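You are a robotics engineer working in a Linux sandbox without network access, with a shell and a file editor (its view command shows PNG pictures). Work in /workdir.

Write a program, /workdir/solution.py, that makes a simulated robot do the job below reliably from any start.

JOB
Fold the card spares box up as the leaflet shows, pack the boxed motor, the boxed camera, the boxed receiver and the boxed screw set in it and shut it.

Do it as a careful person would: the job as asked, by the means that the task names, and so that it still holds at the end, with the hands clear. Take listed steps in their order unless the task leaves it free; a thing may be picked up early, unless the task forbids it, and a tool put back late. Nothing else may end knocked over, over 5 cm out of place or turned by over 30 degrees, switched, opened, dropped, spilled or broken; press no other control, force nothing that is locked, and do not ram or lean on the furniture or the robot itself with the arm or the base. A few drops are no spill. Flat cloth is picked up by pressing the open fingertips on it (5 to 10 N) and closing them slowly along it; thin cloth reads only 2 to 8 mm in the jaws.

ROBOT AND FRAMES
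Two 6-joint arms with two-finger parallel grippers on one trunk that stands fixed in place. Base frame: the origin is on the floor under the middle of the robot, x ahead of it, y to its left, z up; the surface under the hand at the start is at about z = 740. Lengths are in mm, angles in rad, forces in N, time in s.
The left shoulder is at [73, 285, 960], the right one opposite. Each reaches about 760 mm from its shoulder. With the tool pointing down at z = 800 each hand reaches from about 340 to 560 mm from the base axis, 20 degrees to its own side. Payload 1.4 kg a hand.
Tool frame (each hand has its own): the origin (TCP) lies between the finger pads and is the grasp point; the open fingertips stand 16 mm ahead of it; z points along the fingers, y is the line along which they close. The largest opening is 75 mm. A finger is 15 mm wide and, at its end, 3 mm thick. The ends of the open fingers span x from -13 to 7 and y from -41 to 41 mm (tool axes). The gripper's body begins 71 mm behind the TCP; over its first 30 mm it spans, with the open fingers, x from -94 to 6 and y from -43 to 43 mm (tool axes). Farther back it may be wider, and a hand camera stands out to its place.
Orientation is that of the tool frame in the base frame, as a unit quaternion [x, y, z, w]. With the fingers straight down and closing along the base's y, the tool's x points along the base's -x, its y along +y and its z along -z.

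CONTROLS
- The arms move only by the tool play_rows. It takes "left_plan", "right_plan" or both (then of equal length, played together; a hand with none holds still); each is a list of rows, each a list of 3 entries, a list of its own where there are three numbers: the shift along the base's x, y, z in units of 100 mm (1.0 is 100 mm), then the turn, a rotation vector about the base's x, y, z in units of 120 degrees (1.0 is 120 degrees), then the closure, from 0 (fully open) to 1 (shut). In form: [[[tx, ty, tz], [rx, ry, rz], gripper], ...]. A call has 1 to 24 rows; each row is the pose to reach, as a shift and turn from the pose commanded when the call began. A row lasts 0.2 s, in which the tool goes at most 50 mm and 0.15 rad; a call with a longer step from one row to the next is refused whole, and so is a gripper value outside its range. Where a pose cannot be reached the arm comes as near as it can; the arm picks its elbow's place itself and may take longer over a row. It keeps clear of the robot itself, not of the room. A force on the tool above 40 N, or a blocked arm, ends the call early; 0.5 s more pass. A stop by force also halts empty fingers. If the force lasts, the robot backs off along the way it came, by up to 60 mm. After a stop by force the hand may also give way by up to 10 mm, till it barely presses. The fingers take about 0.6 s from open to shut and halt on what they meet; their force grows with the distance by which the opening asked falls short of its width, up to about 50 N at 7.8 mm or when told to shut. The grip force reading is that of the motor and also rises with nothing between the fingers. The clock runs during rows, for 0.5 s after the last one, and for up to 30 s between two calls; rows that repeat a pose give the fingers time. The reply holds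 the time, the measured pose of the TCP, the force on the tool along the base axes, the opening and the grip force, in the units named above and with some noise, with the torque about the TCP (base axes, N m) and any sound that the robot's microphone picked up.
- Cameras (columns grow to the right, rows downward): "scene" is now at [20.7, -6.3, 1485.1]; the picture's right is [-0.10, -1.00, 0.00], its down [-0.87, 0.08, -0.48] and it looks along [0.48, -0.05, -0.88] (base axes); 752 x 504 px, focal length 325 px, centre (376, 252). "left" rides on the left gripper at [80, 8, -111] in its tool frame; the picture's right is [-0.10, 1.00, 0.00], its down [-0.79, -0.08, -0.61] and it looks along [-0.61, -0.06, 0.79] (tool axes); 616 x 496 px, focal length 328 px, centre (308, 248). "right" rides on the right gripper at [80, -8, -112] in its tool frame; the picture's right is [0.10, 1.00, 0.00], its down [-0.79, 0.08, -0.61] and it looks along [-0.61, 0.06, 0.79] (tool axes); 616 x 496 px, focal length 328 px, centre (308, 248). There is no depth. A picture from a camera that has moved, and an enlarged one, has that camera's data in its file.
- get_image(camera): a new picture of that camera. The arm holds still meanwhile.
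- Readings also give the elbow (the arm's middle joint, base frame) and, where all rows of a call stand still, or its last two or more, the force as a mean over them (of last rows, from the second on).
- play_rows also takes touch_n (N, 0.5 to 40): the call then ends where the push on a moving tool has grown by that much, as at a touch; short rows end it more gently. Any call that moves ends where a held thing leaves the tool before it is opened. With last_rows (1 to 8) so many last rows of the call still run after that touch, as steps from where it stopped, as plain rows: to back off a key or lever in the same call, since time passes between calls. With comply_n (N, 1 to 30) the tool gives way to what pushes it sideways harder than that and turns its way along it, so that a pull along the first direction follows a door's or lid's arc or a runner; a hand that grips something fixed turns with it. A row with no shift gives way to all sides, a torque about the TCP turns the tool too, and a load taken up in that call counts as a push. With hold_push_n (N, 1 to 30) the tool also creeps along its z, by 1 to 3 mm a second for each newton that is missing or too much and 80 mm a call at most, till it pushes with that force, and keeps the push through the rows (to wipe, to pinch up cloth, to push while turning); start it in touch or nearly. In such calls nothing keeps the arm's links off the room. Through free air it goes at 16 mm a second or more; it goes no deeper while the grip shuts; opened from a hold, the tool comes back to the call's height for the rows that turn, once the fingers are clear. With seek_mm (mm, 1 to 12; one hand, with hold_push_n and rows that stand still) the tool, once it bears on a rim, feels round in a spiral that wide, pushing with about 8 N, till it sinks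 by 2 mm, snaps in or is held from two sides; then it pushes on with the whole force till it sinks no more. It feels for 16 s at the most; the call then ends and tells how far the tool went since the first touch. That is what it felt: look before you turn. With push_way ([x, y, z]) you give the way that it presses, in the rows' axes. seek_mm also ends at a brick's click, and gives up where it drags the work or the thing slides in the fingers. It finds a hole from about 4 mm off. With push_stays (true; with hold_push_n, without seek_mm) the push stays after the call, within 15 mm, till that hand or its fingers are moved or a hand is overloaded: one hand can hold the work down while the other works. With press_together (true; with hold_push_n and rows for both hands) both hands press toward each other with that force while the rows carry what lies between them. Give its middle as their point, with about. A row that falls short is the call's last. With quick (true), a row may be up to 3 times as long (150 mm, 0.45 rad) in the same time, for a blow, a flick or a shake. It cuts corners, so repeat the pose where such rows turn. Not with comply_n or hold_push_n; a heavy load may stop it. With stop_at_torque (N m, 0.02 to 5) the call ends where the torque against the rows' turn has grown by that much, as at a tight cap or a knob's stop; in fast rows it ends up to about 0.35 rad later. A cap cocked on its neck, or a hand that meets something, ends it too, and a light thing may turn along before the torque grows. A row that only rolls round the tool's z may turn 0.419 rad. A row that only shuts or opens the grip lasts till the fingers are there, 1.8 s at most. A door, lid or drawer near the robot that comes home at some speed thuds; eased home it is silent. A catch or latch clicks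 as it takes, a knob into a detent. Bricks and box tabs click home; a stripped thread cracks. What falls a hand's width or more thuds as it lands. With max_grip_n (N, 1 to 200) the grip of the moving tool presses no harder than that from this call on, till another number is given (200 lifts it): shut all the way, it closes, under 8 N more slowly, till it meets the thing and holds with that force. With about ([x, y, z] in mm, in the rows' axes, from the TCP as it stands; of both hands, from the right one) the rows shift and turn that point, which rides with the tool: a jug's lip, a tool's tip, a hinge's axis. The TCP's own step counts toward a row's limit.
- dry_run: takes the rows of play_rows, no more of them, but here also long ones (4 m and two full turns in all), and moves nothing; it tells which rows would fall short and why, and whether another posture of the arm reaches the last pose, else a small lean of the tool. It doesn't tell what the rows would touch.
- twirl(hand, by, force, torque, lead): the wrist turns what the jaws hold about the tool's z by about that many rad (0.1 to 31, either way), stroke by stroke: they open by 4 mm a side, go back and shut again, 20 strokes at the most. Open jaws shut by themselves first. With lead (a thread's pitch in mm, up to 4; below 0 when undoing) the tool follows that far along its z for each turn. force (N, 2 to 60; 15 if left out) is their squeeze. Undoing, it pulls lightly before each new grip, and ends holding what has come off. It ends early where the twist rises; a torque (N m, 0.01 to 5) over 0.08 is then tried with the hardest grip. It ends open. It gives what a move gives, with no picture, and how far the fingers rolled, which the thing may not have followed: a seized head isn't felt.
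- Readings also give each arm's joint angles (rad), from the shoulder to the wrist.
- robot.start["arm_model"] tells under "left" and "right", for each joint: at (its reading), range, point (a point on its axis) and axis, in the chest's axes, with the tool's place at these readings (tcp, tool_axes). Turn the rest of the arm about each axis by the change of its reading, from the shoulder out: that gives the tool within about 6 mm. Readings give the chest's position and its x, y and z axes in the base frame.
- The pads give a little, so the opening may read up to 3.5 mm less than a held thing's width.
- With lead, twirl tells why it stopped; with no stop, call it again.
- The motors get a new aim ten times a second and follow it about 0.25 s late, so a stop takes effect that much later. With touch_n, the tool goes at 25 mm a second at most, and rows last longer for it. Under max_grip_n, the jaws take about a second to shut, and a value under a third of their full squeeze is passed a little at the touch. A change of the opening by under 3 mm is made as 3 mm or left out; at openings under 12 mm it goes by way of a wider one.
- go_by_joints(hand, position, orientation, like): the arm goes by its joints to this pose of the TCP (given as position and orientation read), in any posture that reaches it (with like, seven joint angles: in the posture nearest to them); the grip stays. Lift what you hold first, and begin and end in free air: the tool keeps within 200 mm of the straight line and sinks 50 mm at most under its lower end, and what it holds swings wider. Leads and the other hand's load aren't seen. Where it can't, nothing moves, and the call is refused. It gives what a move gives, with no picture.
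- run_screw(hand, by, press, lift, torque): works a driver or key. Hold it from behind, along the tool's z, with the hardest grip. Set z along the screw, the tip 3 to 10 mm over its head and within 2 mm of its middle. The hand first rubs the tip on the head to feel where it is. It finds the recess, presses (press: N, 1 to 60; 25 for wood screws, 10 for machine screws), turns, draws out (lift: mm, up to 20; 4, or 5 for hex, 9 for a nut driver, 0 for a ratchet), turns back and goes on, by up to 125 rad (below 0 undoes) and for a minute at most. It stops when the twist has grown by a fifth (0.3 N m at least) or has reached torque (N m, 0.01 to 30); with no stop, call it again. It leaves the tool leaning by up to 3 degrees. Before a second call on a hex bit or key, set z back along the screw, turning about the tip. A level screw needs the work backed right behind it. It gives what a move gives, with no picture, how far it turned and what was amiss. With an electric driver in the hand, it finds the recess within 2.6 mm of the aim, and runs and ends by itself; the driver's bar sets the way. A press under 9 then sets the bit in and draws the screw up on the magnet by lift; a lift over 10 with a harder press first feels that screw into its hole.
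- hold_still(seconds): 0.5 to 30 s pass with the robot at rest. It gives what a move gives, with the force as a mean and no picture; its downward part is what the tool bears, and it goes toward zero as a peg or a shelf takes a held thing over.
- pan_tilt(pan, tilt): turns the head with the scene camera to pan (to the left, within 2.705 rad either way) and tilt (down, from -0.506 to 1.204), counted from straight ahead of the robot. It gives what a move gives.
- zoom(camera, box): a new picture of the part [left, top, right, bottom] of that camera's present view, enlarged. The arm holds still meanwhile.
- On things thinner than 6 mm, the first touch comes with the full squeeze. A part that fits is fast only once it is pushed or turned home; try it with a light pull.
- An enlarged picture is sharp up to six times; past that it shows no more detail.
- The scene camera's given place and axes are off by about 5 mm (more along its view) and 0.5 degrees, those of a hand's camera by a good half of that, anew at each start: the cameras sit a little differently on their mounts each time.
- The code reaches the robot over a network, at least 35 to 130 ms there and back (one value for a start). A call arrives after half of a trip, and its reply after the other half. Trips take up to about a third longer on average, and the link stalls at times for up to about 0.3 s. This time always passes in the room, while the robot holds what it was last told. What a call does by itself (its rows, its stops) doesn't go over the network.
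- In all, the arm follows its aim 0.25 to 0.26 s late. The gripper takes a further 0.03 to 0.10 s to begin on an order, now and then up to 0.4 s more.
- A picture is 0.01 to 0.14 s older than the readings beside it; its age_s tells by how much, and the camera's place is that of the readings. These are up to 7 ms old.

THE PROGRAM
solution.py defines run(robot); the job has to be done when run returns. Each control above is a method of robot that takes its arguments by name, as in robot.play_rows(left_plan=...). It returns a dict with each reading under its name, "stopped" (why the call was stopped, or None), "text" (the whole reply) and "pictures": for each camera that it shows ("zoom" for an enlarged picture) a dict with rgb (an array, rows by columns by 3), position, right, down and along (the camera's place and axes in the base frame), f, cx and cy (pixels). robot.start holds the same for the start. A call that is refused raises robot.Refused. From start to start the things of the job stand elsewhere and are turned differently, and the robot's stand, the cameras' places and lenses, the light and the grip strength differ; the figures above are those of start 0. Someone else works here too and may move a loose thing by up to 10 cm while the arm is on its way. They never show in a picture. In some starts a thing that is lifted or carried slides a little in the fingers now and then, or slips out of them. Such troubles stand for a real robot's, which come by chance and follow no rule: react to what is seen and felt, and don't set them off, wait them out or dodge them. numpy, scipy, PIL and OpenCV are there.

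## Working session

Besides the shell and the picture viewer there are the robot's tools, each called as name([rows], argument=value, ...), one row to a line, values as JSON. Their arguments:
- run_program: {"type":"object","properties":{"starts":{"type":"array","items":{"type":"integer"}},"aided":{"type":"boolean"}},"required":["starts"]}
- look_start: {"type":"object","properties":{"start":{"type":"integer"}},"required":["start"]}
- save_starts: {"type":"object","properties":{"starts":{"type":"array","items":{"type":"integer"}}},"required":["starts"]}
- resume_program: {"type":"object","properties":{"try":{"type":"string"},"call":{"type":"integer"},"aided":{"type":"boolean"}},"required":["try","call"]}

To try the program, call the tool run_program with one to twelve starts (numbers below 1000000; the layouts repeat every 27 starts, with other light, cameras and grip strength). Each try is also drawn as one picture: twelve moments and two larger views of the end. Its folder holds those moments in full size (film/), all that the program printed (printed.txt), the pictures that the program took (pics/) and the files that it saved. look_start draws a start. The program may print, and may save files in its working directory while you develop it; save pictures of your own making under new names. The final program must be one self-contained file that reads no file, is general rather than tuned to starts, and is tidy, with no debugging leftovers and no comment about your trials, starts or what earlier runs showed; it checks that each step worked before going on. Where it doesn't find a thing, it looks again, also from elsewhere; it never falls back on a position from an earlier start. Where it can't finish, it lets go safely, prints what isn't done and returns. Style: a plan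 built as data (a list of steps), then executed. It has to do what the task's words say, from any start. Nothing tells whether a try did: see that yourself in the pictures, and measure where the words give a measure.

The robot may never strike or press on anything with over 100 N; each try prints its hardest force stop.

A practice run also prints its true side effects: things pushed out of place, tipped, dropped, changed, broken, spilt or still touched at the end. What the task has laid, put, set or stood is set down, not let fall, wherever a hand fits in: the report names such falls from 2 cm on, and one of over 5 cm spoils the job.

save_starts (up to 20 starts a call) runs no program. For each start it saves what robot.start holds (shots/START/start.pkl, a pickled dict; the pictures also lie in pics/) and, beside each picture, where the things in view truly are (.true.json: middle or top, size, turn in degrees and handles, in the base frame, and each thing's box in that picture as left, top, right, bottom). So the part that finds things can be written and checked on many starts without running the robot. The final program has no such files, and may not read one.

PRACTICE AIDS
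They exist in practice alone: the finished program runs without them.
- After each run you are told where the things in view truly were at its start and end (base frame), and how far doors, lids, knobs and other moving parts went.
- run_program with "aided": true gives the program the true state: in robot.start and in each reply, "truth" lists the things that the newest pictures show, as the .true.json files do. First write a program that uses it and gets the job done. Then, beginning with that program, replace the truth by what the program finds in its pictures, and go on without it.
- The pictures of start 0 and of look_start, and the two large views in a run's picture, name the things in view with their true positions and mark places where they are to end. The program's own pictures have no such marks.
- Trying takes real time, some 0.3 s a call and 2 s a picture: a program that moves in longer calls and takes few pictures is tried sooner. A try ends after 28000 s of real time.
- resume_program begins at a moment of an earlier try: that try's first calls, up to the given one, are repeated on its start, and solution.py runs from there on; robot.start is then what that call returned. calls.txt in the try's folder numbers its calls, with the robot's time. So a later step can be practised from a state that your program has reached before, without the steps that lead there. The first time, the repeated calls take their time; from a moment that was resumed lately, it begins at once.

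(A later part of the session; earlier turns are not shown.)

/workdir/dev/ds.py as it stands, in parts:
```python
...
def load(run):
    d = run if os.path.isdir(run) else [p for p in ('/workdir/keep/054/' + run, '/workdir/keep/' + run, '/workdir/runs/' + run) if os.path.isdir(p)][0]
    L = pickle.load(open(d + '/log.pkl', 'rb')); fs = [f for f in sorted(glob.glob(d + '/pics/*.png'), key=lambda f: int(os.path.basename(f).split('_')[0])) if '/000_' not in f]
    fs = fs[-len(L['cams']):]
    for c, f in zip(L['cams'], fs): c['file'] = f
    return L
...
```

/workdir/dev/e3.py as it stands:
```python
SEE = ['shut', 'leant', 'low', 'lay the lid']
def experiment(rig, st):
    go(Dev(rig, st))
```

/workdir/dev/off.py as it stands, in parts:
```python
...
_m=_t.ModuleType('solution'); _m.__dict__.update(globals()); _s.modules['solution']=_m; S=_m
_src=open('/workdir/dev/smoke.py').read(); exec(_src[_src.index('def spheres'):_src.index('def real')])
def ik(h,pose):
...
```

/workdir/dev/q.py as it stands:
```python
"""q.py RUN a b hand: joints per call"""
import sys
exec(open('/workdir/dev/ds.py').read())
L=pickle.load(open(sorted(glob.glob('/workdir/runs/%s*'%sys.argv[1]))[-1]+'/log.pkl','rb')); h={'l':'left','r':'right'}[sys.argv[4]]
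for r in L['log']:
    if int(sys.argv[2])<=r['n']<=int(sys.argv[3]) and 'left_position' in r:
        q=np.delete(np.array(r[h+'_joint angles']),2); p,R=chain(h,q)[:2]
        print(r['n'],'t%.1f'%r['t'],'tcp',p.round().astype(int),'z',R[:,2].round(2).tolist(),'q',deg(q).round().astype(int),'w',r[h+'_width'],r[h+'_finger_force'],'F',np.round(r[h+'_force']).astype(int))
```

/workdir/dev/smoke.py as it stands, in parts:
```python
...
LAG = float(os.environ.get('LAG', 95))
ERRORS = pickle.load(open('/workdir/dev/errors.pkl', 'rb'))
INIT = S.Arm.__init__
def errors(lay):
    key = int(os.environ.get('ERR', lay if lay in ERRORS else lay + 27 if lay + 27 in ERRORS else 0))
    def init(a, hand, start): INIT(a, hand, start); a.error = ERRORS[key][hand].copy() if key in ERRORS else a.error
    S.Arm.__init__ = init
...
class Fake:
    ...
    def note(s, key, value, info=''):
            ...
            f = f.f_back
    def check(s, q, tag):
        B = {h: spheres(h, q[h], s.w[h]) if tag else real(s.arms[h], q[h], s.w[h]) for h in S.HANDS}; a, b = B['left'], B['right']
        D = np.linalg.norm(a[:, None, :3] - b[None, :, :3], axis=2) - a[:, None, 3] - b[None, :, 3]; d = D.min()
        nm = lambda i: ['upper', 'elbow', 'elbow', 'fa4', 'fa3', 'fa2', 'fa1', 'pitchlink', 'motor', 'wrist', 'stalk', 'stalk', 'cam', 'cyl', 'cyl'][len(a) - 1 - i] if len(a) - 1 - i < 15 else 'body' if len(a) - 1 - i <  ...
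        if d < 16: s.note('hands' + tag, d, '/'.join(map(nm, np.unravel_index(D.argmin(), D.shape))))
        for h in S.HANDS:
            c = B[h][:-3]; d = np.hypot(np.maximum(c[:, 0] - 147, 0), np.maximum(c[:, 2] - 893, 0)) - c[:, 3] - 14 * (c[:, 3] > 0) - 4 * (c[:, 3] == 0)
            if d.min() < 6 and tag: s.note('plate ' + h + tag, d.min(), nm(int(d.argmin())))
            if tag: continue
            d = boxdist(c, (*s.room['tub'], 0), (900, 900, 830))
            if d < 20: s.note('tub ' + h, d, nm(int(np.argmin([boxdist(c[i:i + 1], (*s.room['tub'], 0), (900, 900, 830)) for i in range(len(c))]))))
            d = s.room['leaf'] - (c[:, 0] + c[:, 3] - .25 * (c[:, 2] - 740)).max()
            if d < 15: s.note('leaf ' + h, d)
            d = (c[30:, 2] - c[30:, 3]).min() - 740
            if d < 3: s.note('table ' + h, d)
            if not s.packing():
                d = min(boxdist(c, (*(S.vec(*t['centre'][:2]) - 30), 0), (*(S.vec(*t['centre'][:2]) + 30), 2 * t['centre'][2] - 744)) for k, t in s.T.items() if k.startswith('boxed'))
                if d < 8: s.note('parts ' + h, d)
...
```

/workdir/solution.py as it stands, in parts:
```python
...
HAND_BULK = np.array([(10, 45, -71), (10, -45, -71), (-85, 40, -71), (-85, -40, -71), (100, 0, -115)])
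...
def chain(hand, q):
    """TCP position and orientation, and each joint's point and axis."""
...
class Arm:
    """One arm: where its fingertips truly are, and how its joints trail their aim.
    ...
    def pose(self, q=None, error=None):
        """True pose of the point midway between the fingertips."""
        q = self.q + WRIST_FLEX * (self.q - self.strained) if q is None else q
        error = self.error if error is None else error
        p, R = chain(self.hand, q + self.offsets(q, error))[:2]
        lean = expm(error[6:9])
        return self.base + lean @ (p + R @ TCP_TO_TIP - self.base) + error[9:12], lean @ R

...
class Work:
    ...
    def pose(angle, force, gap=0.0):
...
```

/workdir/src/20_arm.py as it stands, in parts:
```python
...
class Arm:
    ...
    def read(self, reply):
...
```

```bash
cd /workdir; export OMP_NUM_THREADS=1 OPENBLAS_NUM_THREADS=1; cat > dev/gap.py <<'P'
"""least body_gap of goals and aims per step, over layouts"""
import sys,os; sys.path.insert(0,'/workdir/dev'); sys.argv=sys.argv[:1]+sys.argv[1:]
import numpy as np, importlib.util
src=open('/workdir/dev/smoke.py').read()
print(src[src.index('    def check(s'):][-2600:])
P
python3 dev/gap.py
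```

```text
0)): s.note('elbow ' + h, S.deg(q[2]), np.round(S.chain(h, q)[0]))
            if i % 2 == 0: s.check(s.q, '')
    def play_rows(s, **k):
        n = max(len(k.get(h + '_plan', [])) for h in S.HANDS); s.rows += n; start = dict(s.aim)
        for i in range(n):
            for h in S.HANDS:
                if h + '_plan' in k:
                    t, r, _ = k[h + '_plan'][i]; s.aim[h] = (start[h][0] + 100 * np.array(t), S.expm(np.array(r) * S.rad(120)) @ start[h][1])
            if i == n - 1:
                for h in S.HANDS:
                    p, R = S.chain(h, s.q[h])[:2]; lag = S.norm(p - s.aim[h][0]); dq = S.deg(np.abs(S.inverse(h, *s.aim[h]) - s.q[h]))
                    if lag > LAG and s.sent <= s.rows: s.note('lag ' + h, -lag, 'turn %.0f j%d %.0f' % (S.deg(S.norm(S.logm(R @ s.aim[h][1].T))), dq.argmax(), dq.max()))
            if i % 3 == 2 or i == n - 1: s.check({h: S.inverse(h, *s.aim[h]) for h in S.HANDS}, ' aim')
        s.n += 1; return s.reply()
    def hold_still(s, **k): s.n += 1; s.rows += 5 * k['seconds']; return s.reply()
    def go_by_joints(s, **k): s.n += 1; return s.reply()
    def pan_tilt(s, **k): return s.reply()
    def get_image(s, camera): s.n += 1; return dict(text='', pictures={camera: s.start['pictures'][camera]})
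    def zoom(s, camera, box): s.n += 1; return dict(text='', pictures={'zoom': s.start['pictures'][camera]})
def one(lay):
    os.makedirs('/tmp/s%d' % lay, exist_ok=True); os.chdir('/tmp/s%d' % lay); S._OUT.clear()
    f = Fake(lay); S.SMOKE = f
    def spy(rig, rows, **o): f.send(rows); return SEND(rig, rows, **o)
    S.Rig.send = spy; b = f.T['card spares box']; S.find_blank = lambda rig: S.Box(b['centre'][:2], S.rad(b['yaw'] + 90)); t = f.T['order tray']; S.Colours.tray = lambda c: S.Tray(t['centre'][:2], S.rad(t['yaw'] + 90)); S.calibrate = lambda *a: None
    S.check_grip = lambda *a: None; S.Spy.show = lambda *a: None
    S.run(f); t = open('out.txt').read()
    return f.warn, t[t.index('Traceback') if 'Traceback' in t else -700:] if 'Error' in t or 'Failed' in t else '', f.n, f.rows
SEND = S.Rig.send
if __name__ == '__main__':
    lays = [int(a) for a in sys.argv[1:]] or [1]; W = {}
    for lay, (warn, err, n, rows) in zip(lays, multiprocessing.Pool(2).map(one, lays, 1)):
        for k, v in warn.items(): W.setdefault(k, []).append((lay, *v))
        if err: print(lay, err[-600:])
    for (k, where), L in W.items(): L.sort(key=lambda l: l[1]); print(k, where, ' '.join('%d:%.0f' % l[:2] for l in L[:6]), '(%d)' % len(L), L[0][3])
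    print('smoke done', n, 'calls', rows, 'rows')
```

```bash
cd /workdir; export OMP_NUM_THREADS=1 OPENBLAS_NUM_THREADS=1; rm dev/gap.py; python3 - <<'P'
s=open('dev/smoke.py').read()
s=s.replace("""    def check(s, q, tag):
""","""    def check(s, q, tag):
        if tag and os.environ.get('GAP'):
            for h in S.HANDS:
                p, R = S.chain(h, q[h])[:2]; c = p + S.HAND_BULK @ R.T; c = c[c[:, 2] < 935]
                if len(c) and c[:, 0].min() - 147 < float(os.environ['GAP']): s.note('gap ' + h, c[:, 0].min() - 147, np.round(c[c[:, 0].argmin()]))
""",1)
open('dev/smoke.py','w').write(s)
P
GAP=44 LAY="4 9 14 22 0 10" dev/go dev/e3.py | grep "^gap\|smoke"; python3 - <<'P'
import sys; sys.path.insert(0,'/workdir')
import solution as S, numpy as np
for q in ([57,23,123,19,67,-100],[57,23,123,18,67,-99]):
    p,R=S.chain('right',np.radians(q))[:2]; print(p.round(),(p+S.HAND_BULK@R.T).round())
P
```

```text
gap left fold_side:right side:folding 14:31 0:32 9:34 4:41 (4) [178.  19. 910.]
gap right fold_ear:right front ear 14:14 4:19 0:20 22:23 9:24 (5) [161. -21. 839.]
gap left set_back 14:29 0:31 4:38 22:43 (4) [176.  24. 846.]
gap left raise_front 14:26 4:44 (2) [173. 251. 823.]
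gap left roll_front 14:34 0:37 4:41 (3) [181. 114. 918.]
gap right raise_lid:first raise 0:32 14:32 9:35 4:38 22:42 (5) [179. -31. 842.]
gap right fold_flap:right wing 14:25 0:25 4:29 9:34 22:36 (5) [172. 127. 786.]
gap right park 14:14 4:17 22:17 0:23 9:26 10:38 (6) [ 161. -109.  923.]
gap right raise_lid:second raise 14:19 0:22 4:23 9:28 22:29 (5) [166.  23. 798.]
gap right shut_lid 14:11 0:11 4:15 9:17 22:18 (5) [158. 130. 927.]
gap left press_home 14:24 4:29 10:29 22:37 (4) [171. 248. 841.]
gap right pack 9:38 10:39 (2) [ 185. -257.  827.]
gap right press_home 0:26 9:39 14:43 (3) [ 173. -121.  825.]
gap left fold_ear:left front ear 14:29 0:36 (2) [176. 221. 883.]
gap right fold_flap:left wing 14:42 (1) [189. 185. 812.]
gap right fold_flap:tuck 0:39 (1) [186.  67. 807.]
gap right lay_blank 10:40 (1) [187.  77. 836.]
smoke done 381 calls 4000 rows
[246.  33. 800.] [[252. -38. 845.]
 [286.  40. 874.]
 [168.  -8. 878.]
 [198.  61. 903.]
 [360. -42. 869.]]
[248.  35. 801.] [[253. -36. 845.]
 [288.  41. 875.]
 [169.  -5. 878.]
 [200.  63. 905.]
 [360. -41. 870.]]
```

```bash
cd /workdir; export OMP_NUM_THREADS=1 OPENBLAS_NUM_THREADS=1; python3 - <<'P'
import pickle,glob,re,numpy as np
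E=pickle.load(open('dev/errors.pkl','rb'))
for r in sorted(glob.glob('runs/071_*')):
    L=pickle.load(open(r+'/log.pkl','rb')); st=L['states']['end']; n=int(r.split('start')[1])
    if n%27 not in E or n==31: E[n%27]={h:st['arms'][h]['error'] for h in ('left','right')}
pickle.dump(E,open('dev/errors.pkl','wb'))
print(' '.join('%d:%d/%d'%(k,v['left'][9],v['right'][9]) for k,v in sorted(E.items()) if k<27))
P
dev/oo 071_start8 'M pack the boxed screw' | cut -c1-220 | head -40
```

```text
0:24/15 1:-17/4 2:17/-4 3:-2/4 4:7/19 5:8/9 6:14/-2 7:4/-8 8:1/1 9:-11/24 10:4/-13 11:-24/12 12:12/13 13:2/9 14:23/23 15:13/-9 16:-5/5 17:5/6 18:5/10 19:-4/-21 20:-24/-1 21:-10/7 22:-5/18 23:21/7 24:4/-19 25:8/-39 26:3/14
```

```bash
cd /workdir; cat src/37_parts.py
```

```text
# ---------------------------------------------------------------- seeing the tray and the parts

# Part: its length, width and height, its colour, and where it goes in the box.
Kind = namedtuple("Kind", "size colour place")
PARTS = {
    "boxed receiver": Kind((54, 34, 20), "blue", (33, 38)),
    "boxed screw set": Kind((48, 34, 22), "green", (33, -36)),
    "boxed motor": Kind((44, 44, 30), "black", (-22, 38)),
    "boxed camera": Kind((52, 38, 28), "orange", (-22, -36)),
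}
PART_LEVEL = TABLE + 3
BLOCK = np.array(list(np.ndindex(2, 2, 2))) - (0.5, 0.5, 0)
BLOCK_EDGES = np.array([(a, b) for a in range(8) for b in range(a) if np.abs(BLOCK[a] - BLOCK[b]).sum() == 1])


class Part(namedtuple("Part", "middle heading size")):
    """A boxed part as it lies: size is its extent along its heading, across that, and upward."""

    def corners(self):
        return vec(*self.middle, PART_LEVEL) + (BLOCK * self.size) @ rz(self.heading).T

    def spots(self, along, across):
        """A grid of points about its middle, seen from above."""
        return self.middle + np.array([(u, v) for u in along for v in across]) @ rz(self.heading)[:2, :2].T

    def gap(self, spots):
        """How far the nearest of these points lies outside it."""
        return float(np.max(np.abs((spots - self.middle) @ rz(self.heading)[:2, :2]) - np.divide(self.size[:2], 2), 1).min())

    def turned(self, quarters):
        """The same part, with its heading counted from another side."""
        return Part(self.middle, self.heading + quarters * np.pi / 2, (self.size[quarters % 2], self.size[1 - quarters % 2], self.size[2]))


def ramp(values, low, high):
    return np.clip((values - low) / (high - low), 0, 1)


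class Colours:
    """A view, sorted into white print and the colours under it."""

    def __init__(self, view):
        self.view = view
        level = view.flatten(np.log(cv2.GaussianBlur(view.camera.rgb.astype(np.float32), (0, 0), 0.6) + 8))
        bare = cv2.morphologyEx(level, cv2.MORPH_OPEN, cv2.getStructuringElement(cv2.MORPH_ELLIPSE, (11, 11)))
        red, green, blue = np.moveaxis(bare, 2, 0)
        bright = np.percentile(red[view.free > 0.5], 90)
        self.dark = ramp(bright - bare.max(2), 0.3, 0.55) * ramp(-np.ptp(bare, axis=2), -0.42, -0.27)
        self.print = ramp((level - bare)[..., :2].min(2) + (level - bare)[..., 2], 0.5, 1.1) * view.free
        self.lettering = cv2.blur(self.print, (7, 7))
        self.share = {"blue": ramp(blue - red, 0.25, 0.55), "green": ramp(green - np.maximum(red, blue), 0.08, 0.25),
                      "orange": ramp(red - green, 0.27, 0.42) * ramp(red - blue, 0.45, 0.72), "black": self.dark}
        self.slopes = np.stack(np.gradient(cv2.GaussianBlur(bare, (0, 0), 0.9), axis=(0, 1)), 2) * view.free[..., None, None]

    def pick(self, image, spots):
        rows, cols = np.moveaxis(np.clip(np.round(spots).astype(int), 0, self.view.size - 1), -1, 0)
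        return image[rows, cols]

    def tray(self):
        """The dark square, or None."""
        scale, half, best = 2, 80, (0.0, None)
        dark = np.maximum.reduce(list(self.share.values()))
        seen = np.pad(cv2.resize((dark - 0.5) * self.view.free, None, fx=1 / scale, fy=1 / scale, interpolation=cv2.INTER_AREA), half)
        offsets = scale * (np.stack(np.mgrid[:2 * half + 1, :2 * half + 1], -1) - half)
        for heading in rad(np.arange(-44, 45, 1.5)):
            out = np.abs(offsets @ rz(heading)[:2, :2]).max(2) - 1.01 * Tray.HALF
            template = -np.sign(out) * (np.abs(out) < 14) / np.sum(np.abs(out) < 14)
            _, score, _, (col, row) = cv2.minMaxLoc(cv2.matchTemplate(seen, template.astype(np.float32), cv2.TM_CCORR))
            if 2 * score > best[0]:
                best = 2 * score, Tray(self.view.point(scale * (vec(row, col) + 0.25), TABLE + 6), heading)
        return best[1] if best[0] > 0.45 else None

    def likeness(self, colour, part, shifts):
        """How well a part, shifted so, lies on edges and covers print on its colour."""
        corners = part.corners()
        spots = self.view.spots(corners)
        facing = ((self.view.eye - corners) @ rz(part.heading) * np.sign(BLOCK - (0, 0, 0.5))) > 0
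        shown = BLOCK_EDGES[(facing[BLOCK_EDGES[:, 0]] & facing[BLOCK_EDGES[:, 1]]).any(1)]
        ways = spots[shown[:, 1]] - spots[shown[:, 0]]
        lengths = np.linalg.norm(ways, axis=1) + 1e-6
        along = spots[shown[:, 0], None] + np.linspace(0.1, 0.9, 9)[:, None] * ways[:, None]
        slopes = self.pick(self.slopes, along + shifts[:, None, None])
        across = np.linalg.norm(np.einsum("senic,ei->senc", slopes, ways[:, ::-1] * (1, -1) / lengths[:, None]), axis=3)
        edges = np.mean(across / (across + 0.06), 2) @ lengths / lengths.sum()
        grid = (np.array(list(np.ndindex(7, 7))) + 0.5) / 7
        top = spots[1] + grid @ (spots[[5, 3]] - spots[1]) + shifts[:, None]
        share = self.pick(self.share[colour], top)
        lettered = np.mean(share * self.pick(self.lettering, top), 1)
        hull = cv2.convexHull(spots.astype(np.float32))[:, 0]
        rim = np.r_[hull, (hull + np.roll(hull, 1, 0)) / 2] - spots.mean(0)
        beyond = spots.mean(0) + rim * (1 + 9 / np.linalg.norm(rim, axis=1, keepdims=True)) + shifts[:, None]
        spill = 0.0 if colour == "black" else self.pick(self.share[colour], beyond).mean(1)
        return edges + 0.4 * share.mean(1) + np.minimum(lettered, 0.3) - spill

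    def settle(self, colour, part, turns, reach, step):
        shifts = step * (np.array(list(np.ndindex(2 * reach + 1, 2 * reach + 1))) - reach)
        tried = [part._replace(heading=part.heading + rad(turn)) for turn in turns]
        scores = np.array([self.likeness(colour, turned, shifts) for turned in tried])
        turn, shift = np.unravel_index(scores.argmax(), scores.shape)
        return scores.max(), tried[turn]._replace(middle=part.middle + 0.97 * shifts[shift])

    def candidates(self, kind, count):
        """Where there is most print on a small patch of the part's colour."""
        share = self.share[kind.colour] * self.view.free
        printed = share * (0.15 + self.print)
        hint = cv2.GaussianBlur(printed, (0, 0), 11) - cv2.GaussianBlur(printed, (0, 0), 35)
        if kind.colour != "black":
            hint *= ramp(-cv2.GaussianBlur(share, (0, 0), 35, borderType=cv2.BORDER_REFLECT), -0.5, -0.3)
        for _ in range(count):
            _, _, _, (col, row) = cv2.minMaxLoc(hint)
            cv2.circle(hint, (col, row), 48, -1, -1)
            yield self.view.point(vec(row, col), PART_LEVEL + kind.size[2])

    def part(self, kind, last=None):
        """The best match for a part, lying on any of its faces, and its score; one at its last place is preferred."""
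        (length, width, height), found = kind.size, []
        for middle in [*self.candidates(kind, 3), *([last.middle] if last else [])]:
            for size, doubt in (((width, length, height), 0), ((height, length, width), 0.05), ((height, width, length), 0.08)):
                _, part = self.settle(kind.colour, Part(middle, 0.0, size), range(-90, 90, 6), 7, 2.0)
                score, part = self.settle(kind.colour, part, range(-4, 5), 3, 0.7)
                found.append((score - doubt + 0.15 * bool(last and norm(part.middle - last.middle) < 12), part))
        return max(found, key=lambda match: match[0])
```

```bash
cd /workdir; dev/oo 071_start8 | sed -n '/pack the boxed receiver 0/,$p' | cut -c1-200 | head -60; python3 dev/q.py 071_start8 372 381 r
```

```text
M pack the boxed receiver 0
 sight boxed receiver True uv [ 148. -172.8] hd 10 size (34, 54, 20) err [-0.1 -0.4] 0 z 754 tilt 0
 MOVED? boxed receiver true shift [ 16.3 -24.5]
 sight boxed receiver True uv [ 171.1 -193. ] hd 9 size (34, 54, 20) err [ 0.7 -1. ] -1 z 754 tilt 0
367 LOOK 339,158,-15 m0.73 err -2,-1,0.1 
 sight boxed receiver True 1.35 uv [36.9 38.9] hd -1 size (34, 54, 20) err [-1.7 0.5] -1 z 753 tilt 0
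M pack the boxed screw set 0
 sight boxed screw set True uv [ 169.4 -261. ] hd 16 size (34, 48, 22) err [-0.5 -1.1] -2 z 755 tilt 0
 # 377 stopped in row 14 (right hand): the held thing left the tool; the commanded pose is now the measured one
FAILED pack the boxed screw set stopped in row 14 (right hand): the held thing left the tool; the commanded pose is now the measured one
382 LOOK 339,158,-15 m0.73 err -2,-1,0.1 
 sight boxed screw set True 1.24 uv [ 67.5 -175.2] hd 6 size (34, 48, 22) err [13.9 -1.9] -1 z 785 tilt 0
M pack the boxed screw set 1
 sight boxed screw set True uv [ 67.5 -175.2] hd 6 size (34, 48, 22) err [13.9 -1.9] -1 z 785 tilt 0
 MOVED? boxed screw set true shift [-13. 5.9]
 sight boxed screw set True uv [ 66.9 -174.1] hd 3 size (34, 48, 22) err [13.6 -0.6] -3 z 785 tilt 0
403 LOOK 339,158,-15 m0.72 err -2,-1,0.1 
 sight boxed screw set True 0.99 uv [ 34.9 -48.2] hd -1 size (22, 34, 48) err [-1.2 0. ] 3 z 767 tilt 90
M pack the boxed screw set 2
 sight boxed screw set True uv [ 35. -48.2] hd -1 size (22, 34, 48) err [-1.1 0.1] 3 z 767 tilt 90
418 LOOK 339,158,-15 m0.71 err -2,-1,0.1 
 sight boxed screw set True 1.18 uv [ 35. -36.2] hd 1 size (22, 34, 48) err [-0.8 -0.4] 4 z 767 tilt 90
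M pack the boxed motor 0
 sight boxed motor True uv [ 73.7 -226.5] hd -70 size (44, 44, 30) err [-1. -1.] 0 z 759 tilt 0
433 LOOK 339,158,-15 m0.71 err -2,-1,0.1 
 sight boxed motor True 1.50 uv [-19.5 38.7] hd -2 size (44, 44, 30) err [-1.1 1.4] -2 z 758 tilt 0
M pack the boxed camera 0
 sight boxed camera True uv [ 78.7 -280.1] hd 17 size (38, 52, 28) err [-0.7 -1. ] -1 z 758 tilt 0
448 LOOK 339,158,-15 m0.71 err -2,-1,0.1 
 sight boxed camera True 0.97 uv [-19.5 -35.3] hd 1 size (38, 52, 28) err [-1. 0.2] 1 z 757 tilt 0
M shut the lid 0
456 HELD 370,174,10 m0.81 err -1,1,0.6 p0/0 tk=56 
463 120 | 375,170,742 -80 0 llw=88 lid=29 lf=55 rlw=88 | L [ 22 50 152] l0,40 o0.0 F[4 2 0] R [-77 -61 37] l1,-56 o8.5 F[-2 -1 6]
466 HELD 366,172,11 m0.74 err -1,-0,0.0 p1/0 B=89 
M leant
470 above | 371,168,741 -78 0 | L [ 26 50 151] l2,39 o0.0 F[3 2 0] R [ 10 -30 203] l2,-44 o29.6 F[2 1 2]
472 astride | 371,168,741 -78 0 lid=35 lf=68 | L [ 24 50 151] l3,39 o0.0 F[4 1 0] R [ -8 -29 165] l3,-44 o29.6 F[4 2 2]
475 alone | 371,168,741 -78 0 lid=60 | L [ 21 59 190] l3,41 o0.0 F[ 1 -1 -1] R [-50 -34 118] l-3,-43 o22.2 F[2 1 1]
476 HELD 364,169,12 m0.87 err -1,-1,-0.2 p1/0 B=92 tk=66(49!) 
482 backed | 371,168,741 -78 0 lf=56 | L [36 -2 73] l28,40 o74.7 F[-1 -1 4] R [-46 -33 118] l-4,-43 o22.2 F[ 2 2 -1]
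484 held | 371,168,741 -78 0 | L [36 -2 73] l28,40 o74.7 F[-1 0 6] R [-43 -29 136] l-5,-44 o22.2 F[-1 0 -3]
M low
486 before | 371,168,741 -78 0 | L [36 -2 73] l28,40 o74.7 F[0 0 6] R [-106 6 92] l0,-38 o0.0 F[1 0 1]
488 sweep | 371,168,741 -78 0 lf=109 | L [34 -4 73] l28,40 o74.7 F[ 7 -1 9] R [-59 6 65] l-16,-39 o0.0 F[-2 2 0]
490 in | 368,167,741 -76 0 lid=80 | L [21 -4 56] l9,32 o74.7 F[ 9 -1 15] R [-67 0 47] l-23,-38 o0.0 F[0 3 0]
492 off | 364,166,741 -76 0 B=88 lid=83 lf=92 | L [22 -3 57] l9,32 o74.7 F[ 2 -2 13] R [-93 -10 78] l-24,-40 o0.0 F[ 2 4 -1]
494 home | 364,166,741 -76 0 lf=95 | L [18 -3 58] l4,33 o74.7 F[ 4 1 19] R [-94 -11 77] l-24,-40 o0.0 F[ 2 3 -2]
498 LOOK 357,168,14 m0.99 err -2,-1,-0.3 tk=91 lbe=89 
M seat the front wall 0
506 LOOK 356,168,14 m0.92 err -2,-0,-0.1 top=90 in=89 
M shut the lid 1
511 home | 364,166,741 -76 0 lid=86 lf=90 | L [15 10 56] l5,28 o74.7 F[ 6 5 29]
515 LOOK 357,168,14 m0.91 err -1,0,-0.3 tk=91(85!) 
M seat the front wall 0
523 LOOK 357,167,14 m0.92 err -2,0,-0.1 in=87(100!) rw=91
M shut the lid 2
528 home | 364,164,741 -76 0 | L [14 10 54] l5,28 o74.7 F[ 4 4 29]
532 LOOK 357,166,14 m0.85 err -2,-0,0.1 in=87(100!) 
M press the front wall home 0
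540 LOOK 355,162,14 m0.91 err -2,1,-0.1 top=92(80!) in=87(100!) lid=83 rw=85
372 t971.3 tcp [ 439 -144  807] z [0.04, 0.45, -0.89] q [ 18  33 103  33  65 -70] w 58.1 0.0 F [1 0 1]
374 t974.6 tcp [ 436 -145  765] z [0.03, 0.45, -0.89] q [ 18  38 105  26  65 -70] w 58.1 0.1 F [0 0 2]
375 t978.6 tcp [ 438 -143  766] z [0.03, 0.45, -0.89] q [ 18  38 105  25  65 -70] w 33.3 14.6 F [-2 -2  4]
376 t980.4 tcp [ 435 -145  768] z [0.02, 0.45, -0.89] q [ 18  38 105  27  65 -70] w 33.3 14.8 F [ 0  0 -3]
377 t984.3 tcp [323  17 824] z [0.16, 0.46, -0.87] q [ 49  25 114  14  80 -24] w 18.5 0.2 F [-2 -1  0]
378 t987.1 tcp [322   5 910] z [0.16, 0.46, -0.87] q [ 47  14 107  32  79 -25] w 0.0 42.1 F [ 1  0 -1]
379 t990.9 tcp [ 296 -352  998] z [0.23, -0.04, -0.97] q [-11  -9 108  68  90 -10] w 0.0 42.6 F [-3  1 -3]
380 t991.7 tcp [ 295 -352  997] z [0.22, -0.04, -0.97] q [-11  -9 108  68  90 -10] w 0.0 42.4 F [-2  1 -2]
381 t992.5 tcp [ 295 -352  998] z [0.22, -0.04, -0.97] q [-11  -9 108  68  90 -10] w 0.0 42.4 F [-2  1 -2]
```

View /workdir/runs/071_start8/film.png

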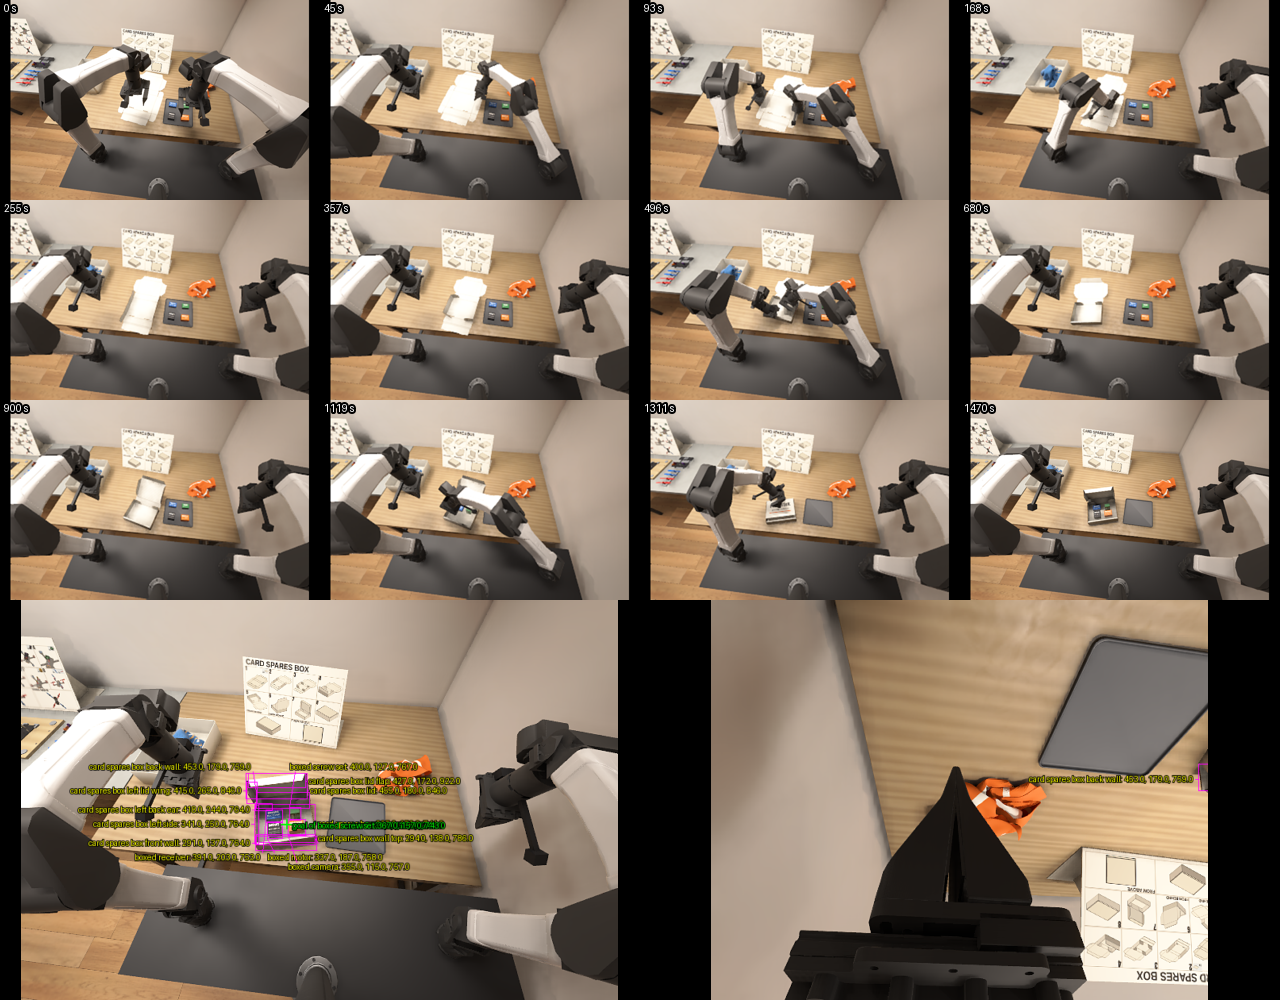

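```bash
cd /workdir; dev/oo 071_start19 | sed -n '/fold the right wing in 0/,/pack the boxed rec/p' | cut -c1-190; ALL=1 dev/oo 071_start19 | sed -n '/stand the lid up again 0/,/stand the lid up again 1/p' | cut -c1-190; python3 dev/q.py 071_start19 336 341 l; echo; dev/oo 071_start37 | sed -n '1,/fold the right side/p' | cut -c1-190; echo; dev/oo 071_start18 | sed -n '1,/lay the blank/p' | cut -c1-190;  dev/oo 071_start18 | grep "^M .* [12]$"
```

```text
M fold the right wing in 0
280 HELD 342,252,-10 m0.89 err -2,0,-0.1 p1/0 tk=55 rw=0
 # 295 left hand out of reach, row 1 (row 1: the arm can't take that pose from this posture; short by 0.0 mm and 0.052 rad)
302 LOOK 347,248,-10 m0.75 err -1,-0,-0.4 top=80 B=5 lid=-0 rw=87
M fold the left wing in 0
309 HELD 340,201,3 m0.65 err -6,-1,-0.3 p5/3 tk=52 
329 LOOK 348,199,4 m0.71 err -1,-1,0.2 B=8 lid=3 lw=88 
M stand the lid up again 0
336 HELD 356,163,-7 m0.75 err -2,-0,-0.3 p10/10 
 # 340 stopped in row 4 (left hand): the force on the tool passed its limit at 40 N (the readings are from after the stop); the commanded pose is now the measured one
FAILED stand the lid up again stopped in row 4 (left hand): the force on the tool passed its limit at 40 N (the readings are from after the stop); the commanded pose is now the measured one
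346 LOOK 349,160,-6 m0.67 err -2,-1,0.4 tk=59 rw=84
M stand the lid up again 1
353 HELD 356,160,-8 m0.74 err -1,-1,-0.1 p11/11 
368 LOOK 337,164,-14 m0.75 err -2,-1,-0.1 B=43 lid=-0 tk=53 
M pack the boxed receiver 0
M stand the lid up again 0
336 HELD 356,163,-7 m0.75 err -2,-0,-0.3 p10/10 
 # 340 stopped in row 4 (left hand): the force on the tool passed its limit at 40 N (the readings are from after the stop); the commanded pose is now the measured one
FAILED stand the lid up again stopped in row 4 (left hand): the force on the tool passed its limit at 40 N (the readings are from after the stop); the commanded pose is now the measured one
346 LOOK 349,160,-6 m0.67 err -2,-1,0.4 tk=59 rw=84
M stand the lid up again 1
337 t875.6 tcp [ 310  335 1004] z [0.24, -0.02, -0.97] q [ -8  -7 105  69  87  -9] w 0.0 38.4 F [ 1  0 -1]
338 t880.4 tcp [572 262 834] z [0.11, -0.68, -0.73] q [-12  67  52  64  47  82] w 0.0 38.1 F [-7 -2  0]
339 t882.5 tcp [577 262 778] z [0.13, -0.68, -0.72] q [-12  73  52  56  46  83] w 0.0 37.6 F [-4  0  1]
340 t883.7 tcp [571 256 770] z [0.11, -0.68, -0.72] q [-12  73  55  54  46  84] w 0.0 0.0 F [-1  0  0]
341 t886.5 tcp [569 274 842] z [0.1, -0.69, -0.72] q [-14  67  49  68  46  80] w 0.0 0.0 F [ 0  0 -2]

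 # 11 left hand out of reach, row 10 (row 10: the arm would meet the robot's body; short by 10.0 mm and 0.087 rad)
 # 12 left hand out of reach, row 1 (row 1: the arm would meet the robot's body; short by 8.0 mm and 0.052 rad)
 # 13 left hand out of reach, row 1 (row 1: the arm would meet the robot's body; short by 4.0 mm and 0.017 rad)
left misfit [0.9 0.6 0.9 1. 0.4 0.9 0.8 0.3]
blank [342. 169.] -30.00 off [14. -3.] 0.12 tray [ 292.3 -102.7] [ 1.8 -1.6]
25 LOOK 341,168,-30 m0.67 err -0,-0,-0.1 F=-0 top=-0 in=0 B=-0 lid=0 tk=-0 L=0 lfe=-0 lbe=0 lw=0 R=0 rfe=-0 rbe=1 rw=-2
right misfit [1.1 1. 0.7 0.7 0.9 0.8 0.6 0.7]
45 LOOK 341,168,-30 m0.67 err -0,-0,-0.1 
47 LOOK 341,168,-30 m0.67 err -0,-0,-0.1 
M lay the blank straight 0
span 286.72
57 LOOK 336,160,-27 m0.65** err -1,-0,0.2 
M lay the blank straight 1
 # 61 right hand out of reach, row 5 (row 5: the arm would meet the robot's body; short by 8.0 mm and 0.017 rad)
span 287.48
67 LOOK 362,180,-9 m0.66 err -1,-1,0.4 
M fold the left side up 0
95 LOOK 364,226,2 m0.69 err -0,0,0.1 B=3 L=84 lfe=-10 lbe=-10 R=19 
M fold the right side up 0

left misfit [0.7 1. 0.9 1. 0.4 1.1 0.4 0.4]
blank [480. 160.] 7.50 off [2. 5.] 0.18 tray [ 445.2 -132.4] [ 0.3 -1.3]
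22 LOOK 479,159,7 m0.82 err -0,-0,0.0 F=-0 top=-0 in=0 B=-0 lid=0 tk=0 L=0 lfe=-0 lbe=0 lw=-1 R=1 rfe=-0 rbe=1 rw=-2
FAILED find the blank and the tray the right hand's camera could not be set against the blank
45 LOOK 479,159,7 m0.82 err -0,-0,0.0 
M find the blank and the tray 1
left misfit [0.9 0.8 0.7 0.8 0.5 1.2 0.6 0.5]
67 LOOK 479,159,7 m0.82 err -0,-0,0.0 
right misfit [8.3 1.1 2.7 0.7 1.7 1.7 0.6 0.9]
85 LOOK 479,159,7 m0.83 err -0,-0,0.0 
87 LOOK 479,159,7 m0.82 err -0,-0,0.0 
M lay the blank straight 0
M find the blank and the tray 1
```

```bash
cd /workdir; cat src/40_calib.py; for r in runs/071_*; do echo $(basename $r) $(dev/oo $(basename $r) | grep "^M .* [12]$" | cut -c3- | tr '\n' ';'); done
```

```text
# ---------------------------------------------------------------- finding the blank, calibrating the arms

# Wrist pitch, swing and roll (degrees) of the views from which a hand looks at the blank.
CALIBRATION_VIEWS = [(85, 0, 0), (75, 25, 60), (55, -15, 100), (95, -25, 45), (60, 0, 0), (95, 25, -45),
                     (55, 15, -100), (75, -25, -60), (90, 0, -90), (70, 20, 0), (90, 0, 90), (70, -20, 0)]
WORKPLACE = np.array([(x, y, TABLE) for x in (120, 820) for y in (-250, 500)])
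TRAY_AREA = np.array([(x, y, TABLE) for x in (130, 620) for y in (-450, 150)])


def rest_pose(hand):
    return vec(300, 345 * SIDE[hand], 985), ry(rad(-12)) @ DOWN, 0.0


def park(rig, hands=HANDS):
    rig.travel({hand: rest_pose(hand) for hand in hands})


def blank_corners(middle, angle, margin=25):
    grown = OUTLINE + margin * np.sign(OUTLINE)
    return np.c_[grown, np.zeros(len(grown))] @ rz(angle).T + vec(*middle, TABLE)


def find_blank(rig):
    """The flat blank, or None; levels the scene camera on it."""
    middle, angle = search_blank(rig.overview(WORKPLACE))
    fitted, _, hits = fit_camera(rig.overview(blank_corners(middle, angle)), middle, angle)
    if hits < 250:
        return None
    rig.scene = rig.scene.placed(fitted.p, fitted.R)
    return Box(middle, angle)


def viewpoint(arm, target, pitch, swing, roll):
    """A pose with these wrist angles from which the hand camera sees target, or None."""
    toward = unit((target - arm.base) * vec(1, 1, 0))
    R = rz(np.arctan2(toward[1], toward[0])) @ ry(rad(pitch)) @ rz(rad(swing)) @ rx(rad(roll)) @ TOOL_AT_ZERO
    sight = R @ arm.mount[1] @ unit([0, -0.22, 1])
    offset = R @ (arm.mount[0] - TCP_TO_TIP)
    if sight[2] > -0.35:
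        return None
    tip = target - sight * (105 + offset[2]) / -sight[2] - offset
    for retreat in range(0, 200, 15):
        if slack(arm.joints(tip - retreat * toward, R)) > 0.15:
            return tip - retreat * toward, R, 0.0
    return None


def fit_arm(arm, views):
    """Adapt the arm's errors to views of (joint readings, camera pose, covariance); their misfits."""
    whiteners = []
    for q, p, _, covariance in views:
        _, _, points, axes = chain(arm.hand, q)
        play = np.c_[axes, np.cross(axes, p - points)].T * rad([0.1, 0.04, 0.05, 0.1, 0.1, 0.1])
        floor = np.diag(np.r_[rad([0.05] * 3), 0.2, 0.2, 0.2] ** 2)
        whiteners.append(np.linalg.inv(np.linalg.cholesky(covariance + play @ play.T + floor)))

    def misfits(x):
        rows = []
        for (q, p, R, _), whitener in zip(views, whiteners):
            lens_p, lens_R = arm.lens(q, arm.ERROR_MEAN + x * arm.ERROR_SPREAD)
            rows.append(whitener @ np.r_[logm(lens_R @ R.T), lens_p - p])
        return np.array(rows)

    x = (arm.error - arm.ERROR_MEAN) / arm.ERROR_SPREAD
    x = least_squares(lambda x: np.r_[misfits(x).ravel(), x], x, loss="soft_l1", f_scale=2.0, max_nfev=15).x
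    arm.error = arm.ERROR_MEAN + x * arm.ERROR_SPREAD
    return np.sqrt(np.mean(misfits(x) ** 2, 1))


def calibrate(rig, hand, blank):
    """Look at the flat blank from several sides to learn where the fingertips truly are."""
    arm, views, middle, angle = rig.arm[hand], [], blank.middle, blank.heading
    arm.error = arm.ERROR_MEAN.copy()
    for angles in CALIBRATION_VIEWS:
        pose = viewpoint(arm, blank.at(10, 0, 0), *angles)
        if pose is None:
            continue
        rig.travel({hand: pose})
        camera = rig.look(hand)
        if len(views) < 2:
            camera = search_camera(camera, arm.pose()[0], middle, angle)
        camera, covariance, hits = fit_camera(camera, middle, angle)
        if hits > 110 and np.sqrt(covariance.diagonal()[3:].max()) < 3:
            views.append((arm.q, camera.p, camera.R, covariance))
            misfit = fit_arm(arm, views)
            if len(views) >= 8:
                break
    park(rig, [hand])
    if len(views) < 5 or np.median(misfit) > 2.5:
        raise Failed("the %s hand's camera could not be set against the blank" % hand)
    dbg(hand, "misfit", misfit)




def survey(work):
    """Find the blank and the tray, turning the head if need be, and set both hands against the blank."""
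    rig = work.rig
    park(rig)
    for pan in (None, 0.2, -0.2):
        if pan:
            rig.turn_head(pan)
        blank = find_blank(rig)
        work.tray = blank and Colours(work.view(TRAY_AREA, 0)).tray()
        if work.tray:
            break
    else:
        raise Failed("the flat blank and the tray are not both to be seen")
    work.box = work.seen = blank
    for hand in HANDS:
        calibrate(rig, hand, blank)
        work.look()
        if norm(work.box.middle - blank.middle) > 6 or abs(work.box.heading - blank.heading) > rad(2):
            raise Failed("the blank did not stay where it was")
    work.finished.add("survey")
071_start18 find the blank and the tray 1;
071_start19 stand the lid up again 1;
071_start2
071_start20
071_start23
071_start28
071_start31 fold the right front ear in 1;fold the right front ear in 2;
071_start37 lay the blank straight 1;
071_start39 lay the blank straight 1;
071_start52
071_start8 pack the boxed screw set 1;pack the boxed screw set 2;shut the lid 1;shut the lid 2;press the front wall home 1;press the front wall home 2;
071_start9
```

```bash
cd /workdir; export OMP_NUM_THREADS=1; cat dev/low.py; python3 - <<'P'
import pickle,sys,numpy as np
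sys.path.insert(0,'.')
import solution as S
np.set_printoptions(precision=1,suppress=True,linewidth=160)
L=pickle.load(open('runs/071_start19/log.pkl','rb')); st=L['states']['stand the lid up again 0']
print(L.keys())
start=pickle.load(open('shots/19/start.pkl','rb'))
a=S.Arm('left',start); a.error=st['arms']['left']['error']; print(np.degrees(a.error[:9]),a.error[9:12])
for q in ([-12,73,52,56,46,83],[-12,73,55,54,46,84]):
    tip,R=a.pose(np.radians(q)); print(tip,R[:,2]*100,R[:,1]*100); print((tip+np.array([(-94,43,-87),(-94,-43,-87),(-94,43,-117),(-94,-43,-117)])@R.T))
    print(S.chain('left',np.radians(q))[2])
P
grep -n "^3\(39\|40\|41\)\b" runs/071_start19/calls.txt | cut -c1-400; ls runs/071_start19/pics | sed -n '1,400p' | awk -F_ '$1>=334 && $1<=356' | grep png
```

```text
"""low.py RUN...: lowest hand-body height over the table per step, from the logged joints"""
import sys
exec(open('/workdir/dev/ds.py').read())
res={}
for run in sys.argv[1:]:
    L=pickle.load(open(run+'/log.pkl','rb')); marks=sorted((s['n'],k) for k,s in L['states'].items()); err={h:list(L['states'].values())[0]['arms'][h]['error'] for h in HANDS}
    for r in L['log']:
        if 'left_position' not in r or r['n']<=marks[0][0]: continue
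        tag=[k for n,k in marks if n<r['n']][-1].rstrip(' 012')
        for h in HANDS:
            if r[h+'_position'][2]>860: continue
            q=np.delete(np.array(r[h+'_joint angles']),2); s=true_spheres(dict(q={h:q},error=err,width={h:r[h+'_width']}),h)
            d=res.setdefault((tag,h),{}); k=run.split('start')[1]; d[k]=min(d.get(k,99),(s[40:,2]-s[40:,3]).min()-740)
for k,d in res.items():
    v=sorted(d.values())
    if v[0]<22: print(k,np.round(v[:8]).astype(int))
dict_keys(['log', 'cams', 'states'])
[ 0.   0.4  0.8  1.3  1.1  2.   0.  -0.7 -1. ] [-4.  12.9  0.8]
[569.9 253.5 769. ] [  9.5 -67.5 -73.2] [-99.2 -12.7  -1.1]
[[511.  375.  768.1]
 [596.2 386.  769.1]
 [508.1 395.3 790.1]
 [593.4 406.2 791. ]]
[[  60.   300.   960. ]
 [  79.6  304.2  960. ]
 [ 326.5  356.6 1037.2]
 [ 556.5  405.5  945.8]
 [ 555.2  405.3  871.8]
 [ 555.2  405.3  871.8]]
[562.6 252.  757.1] [  8.2 -67.7 -73.1] [-99.  -14.    1.8]
[[502.  372.8 757.4]
 [587.2 384.8 755.8]
 [499.6 393.1 779.3]
 [584.7 405.1 777.7]]
[[  60.   300.   960. ]
 [  79.6  304.2  960. ]
 [ 326.5  356.6 1037.2]
 [ 551.5  404.5  933.6]
 [ 549.   403.9  859.7]
 [ 549.   403.9  859.7]]
339:339 882.5 s play_rows
340:340 883.7 s play_rows
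341:341 886.5 s play_rows
348_zoom.png
355_zoom.png
```

```bash
cd /workdir; python3 - <<'P'
import json,glob
for i in range(27):
    T={}
    for f in glob.glob('shots/%d/pics/*.true.json'%i):
        for a in json.load(open(f))['things']: T[a['name']]=a
    t=T['order tray']['centre']
    print(i,[int(v) for v in t[:2]],{k:([int(x) for x in v['centre'][:2]]) for k,v in T.items() if 'tub' in k or 'leaf' in k or 'pad' in k},[v.get('size') for k,v in T.items() if 'tub' in k])
P
ls runs/071_start19/film | head -20
```

```text
0 [392, -228] {} []
1 [337, -191] {} []
2 [443, -159] {'landing pad': [657, -313]} []
3 [372, -103] {} []
4 [371, -114] {} []
5 [326, -94] {} []
6 [400, -132] {'landing pad': [607, -263]} []
7 [399, -124] {} []
8 [393, -92] {} []
9 [265, -185] {} []
10 [276, -98] {} []
11 [290, -207] {'landing pad': [507, -363]} []
12 [315, -164] {} []
13 [348, -101] {} []
14 [364, -141] {'landing pad': [607, -313]} []
15 [384, -130] {} []
16 [407, -116] {} []
17 [331, -174] {'landing pad': [557, -313]} []
18 [442, -136] {} []
19 [393, -104] {} []
20 [265, -198] {} []
21 [324, -89] {} []
22 [378, -129] {'landing pad': [607, -263]} []
23 [376, -211] {} []
24 [348, -158] {'landing pad': [557, -313]} []
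25 [348, -148] {} []
26 [386, -124] {} []
00_0s.png
01_46s.png
02_96s.png
03_126s.png
04_198s.png
05_291s.png
06_404s.png
07_559s.png
08_776s.png
09_911s.png
10_1066s.png
11_1243s.png
```

View /workdir/runs/071_start19/pics/348_zoom.png

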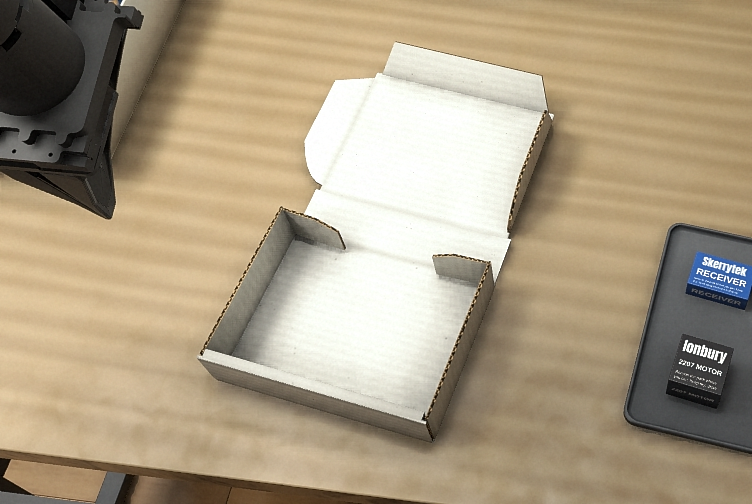

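```bash
cd /workdir; export OMP_NUM_THREADS=1; python3 dev/q.py 071_start19 354 358 l; python3 - <<'P'
import pickle,sys,numpy as np
sys.path.insert(0,'.')
import solution as S
np.set_printoptions(precision=1,suppress=True,linewidth=160)
L=pickle.load(open('runs/071_start19/log.pkl','rb'))
r=[r for r in L['log'] if r['n']==340][0]; print({k:v for k,v in r.items() if not k.startswith('right') and k not in('truth',)})
P
python3 dev/low.py runs/071_start{2,9,18,19,20,23,28,37,39,52}
```

```text
354 t911.5 tcp [ 307  337 1002] z [0.23, -0.0, -0.97] q [ -8  -7 105  69  88 -10] w 0.0 0.1 F [2 0 2]
355 t916.3 tcp [574 254 836] z [0.1, -0.68, -0.73] q [-11  68  49  66  47  81] w 0.0 0.1 F [-6 -1  1]
356 t918.3 tcp [577 252 777] z [0.1, -0.69, -0.72] q [-11  75  49  58  46  82] w 0.0 0.1 F [-6 -3  2]
357 t920.0 tcp [569 219 771] z [0.09, -0.69, -0.72] q [-8 71 59 50 46 87] w 0.0 0.1 F [ 6  2 -1]
358 t922.0 tcp [555 217 789] z [0.09, -0.72, -0.68] q [-8 67 66 49 43 86] w 0.0 0.1 F [ 5  2 -3]
{'stopped': 'stopped in row 4 (left hand): the force on the tool passed its limit at 40 N (the readings are from after the stop); the commanded pose is now the measured one', 't': 883.7, 'left_position': [571.1, 255.8, 769.7], 'left_orientation': [0.691, -0.619, 0.291, 0.234], 'left_force': [-1.1, 0.1, 0.2], 'left_torque': [0.0, 0.02, 0.02], 'left_width': 0.0, 'left_finger_force': 0.0, 'left_joint angles': [-0.204, 1.279, 0.0, 0.953, 0.951, 0.805, 1.459], 'left_elbow': [326.7, 354.9, 1036.1], "left joints allow a turn about the tool's z of": [1.047, -0.524], 'chest position': [-0.0, 0.1, 960.2], 'chest axes': [[1.0, 0.0, 0.0001], [0.0, 1.0, 0.0001], [-0.0001, -0.0001, 1.0]], 'head pan, tilt': [0.122, 1.058], 'stops so far': '1, the hardest at 40 N', 'stopped in row 4 (left hand)': 'the force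 on the tool passed its limit at 40 N (the readings are from after the stop); the commanded pose is now the measured one', 'n': 340, 'name': 'play_rows'}
('fold the left side up', 'left') [14 15 15 15 15 15 16 17]
('fold the right side up', 'left') [14 15 16 16 17 17 17 17]
('raise the front wall', 'left') [2 3 3 3 3 3 3 3]
('raise the back wall and lid', 'left') [11 14 15 16 17 17 17 17]
('fold the right wing in', 'right') [ 7 20 21 21 21 21 21 21]
('fold the right wing in', 'left') [13 13 14 14 15 15 15 15]
('fold the left wing in', 'left') [ 7  8  8  8  9 10 10 10]
('stand the lid up again', 'left') [3 4 4 4 5 5 5 5]
('shut the lid', 'right') [14 22 22 22 22 22 23 23]
('shut the lid', 'left') [22 23 24 28 28 29 29 33]
```

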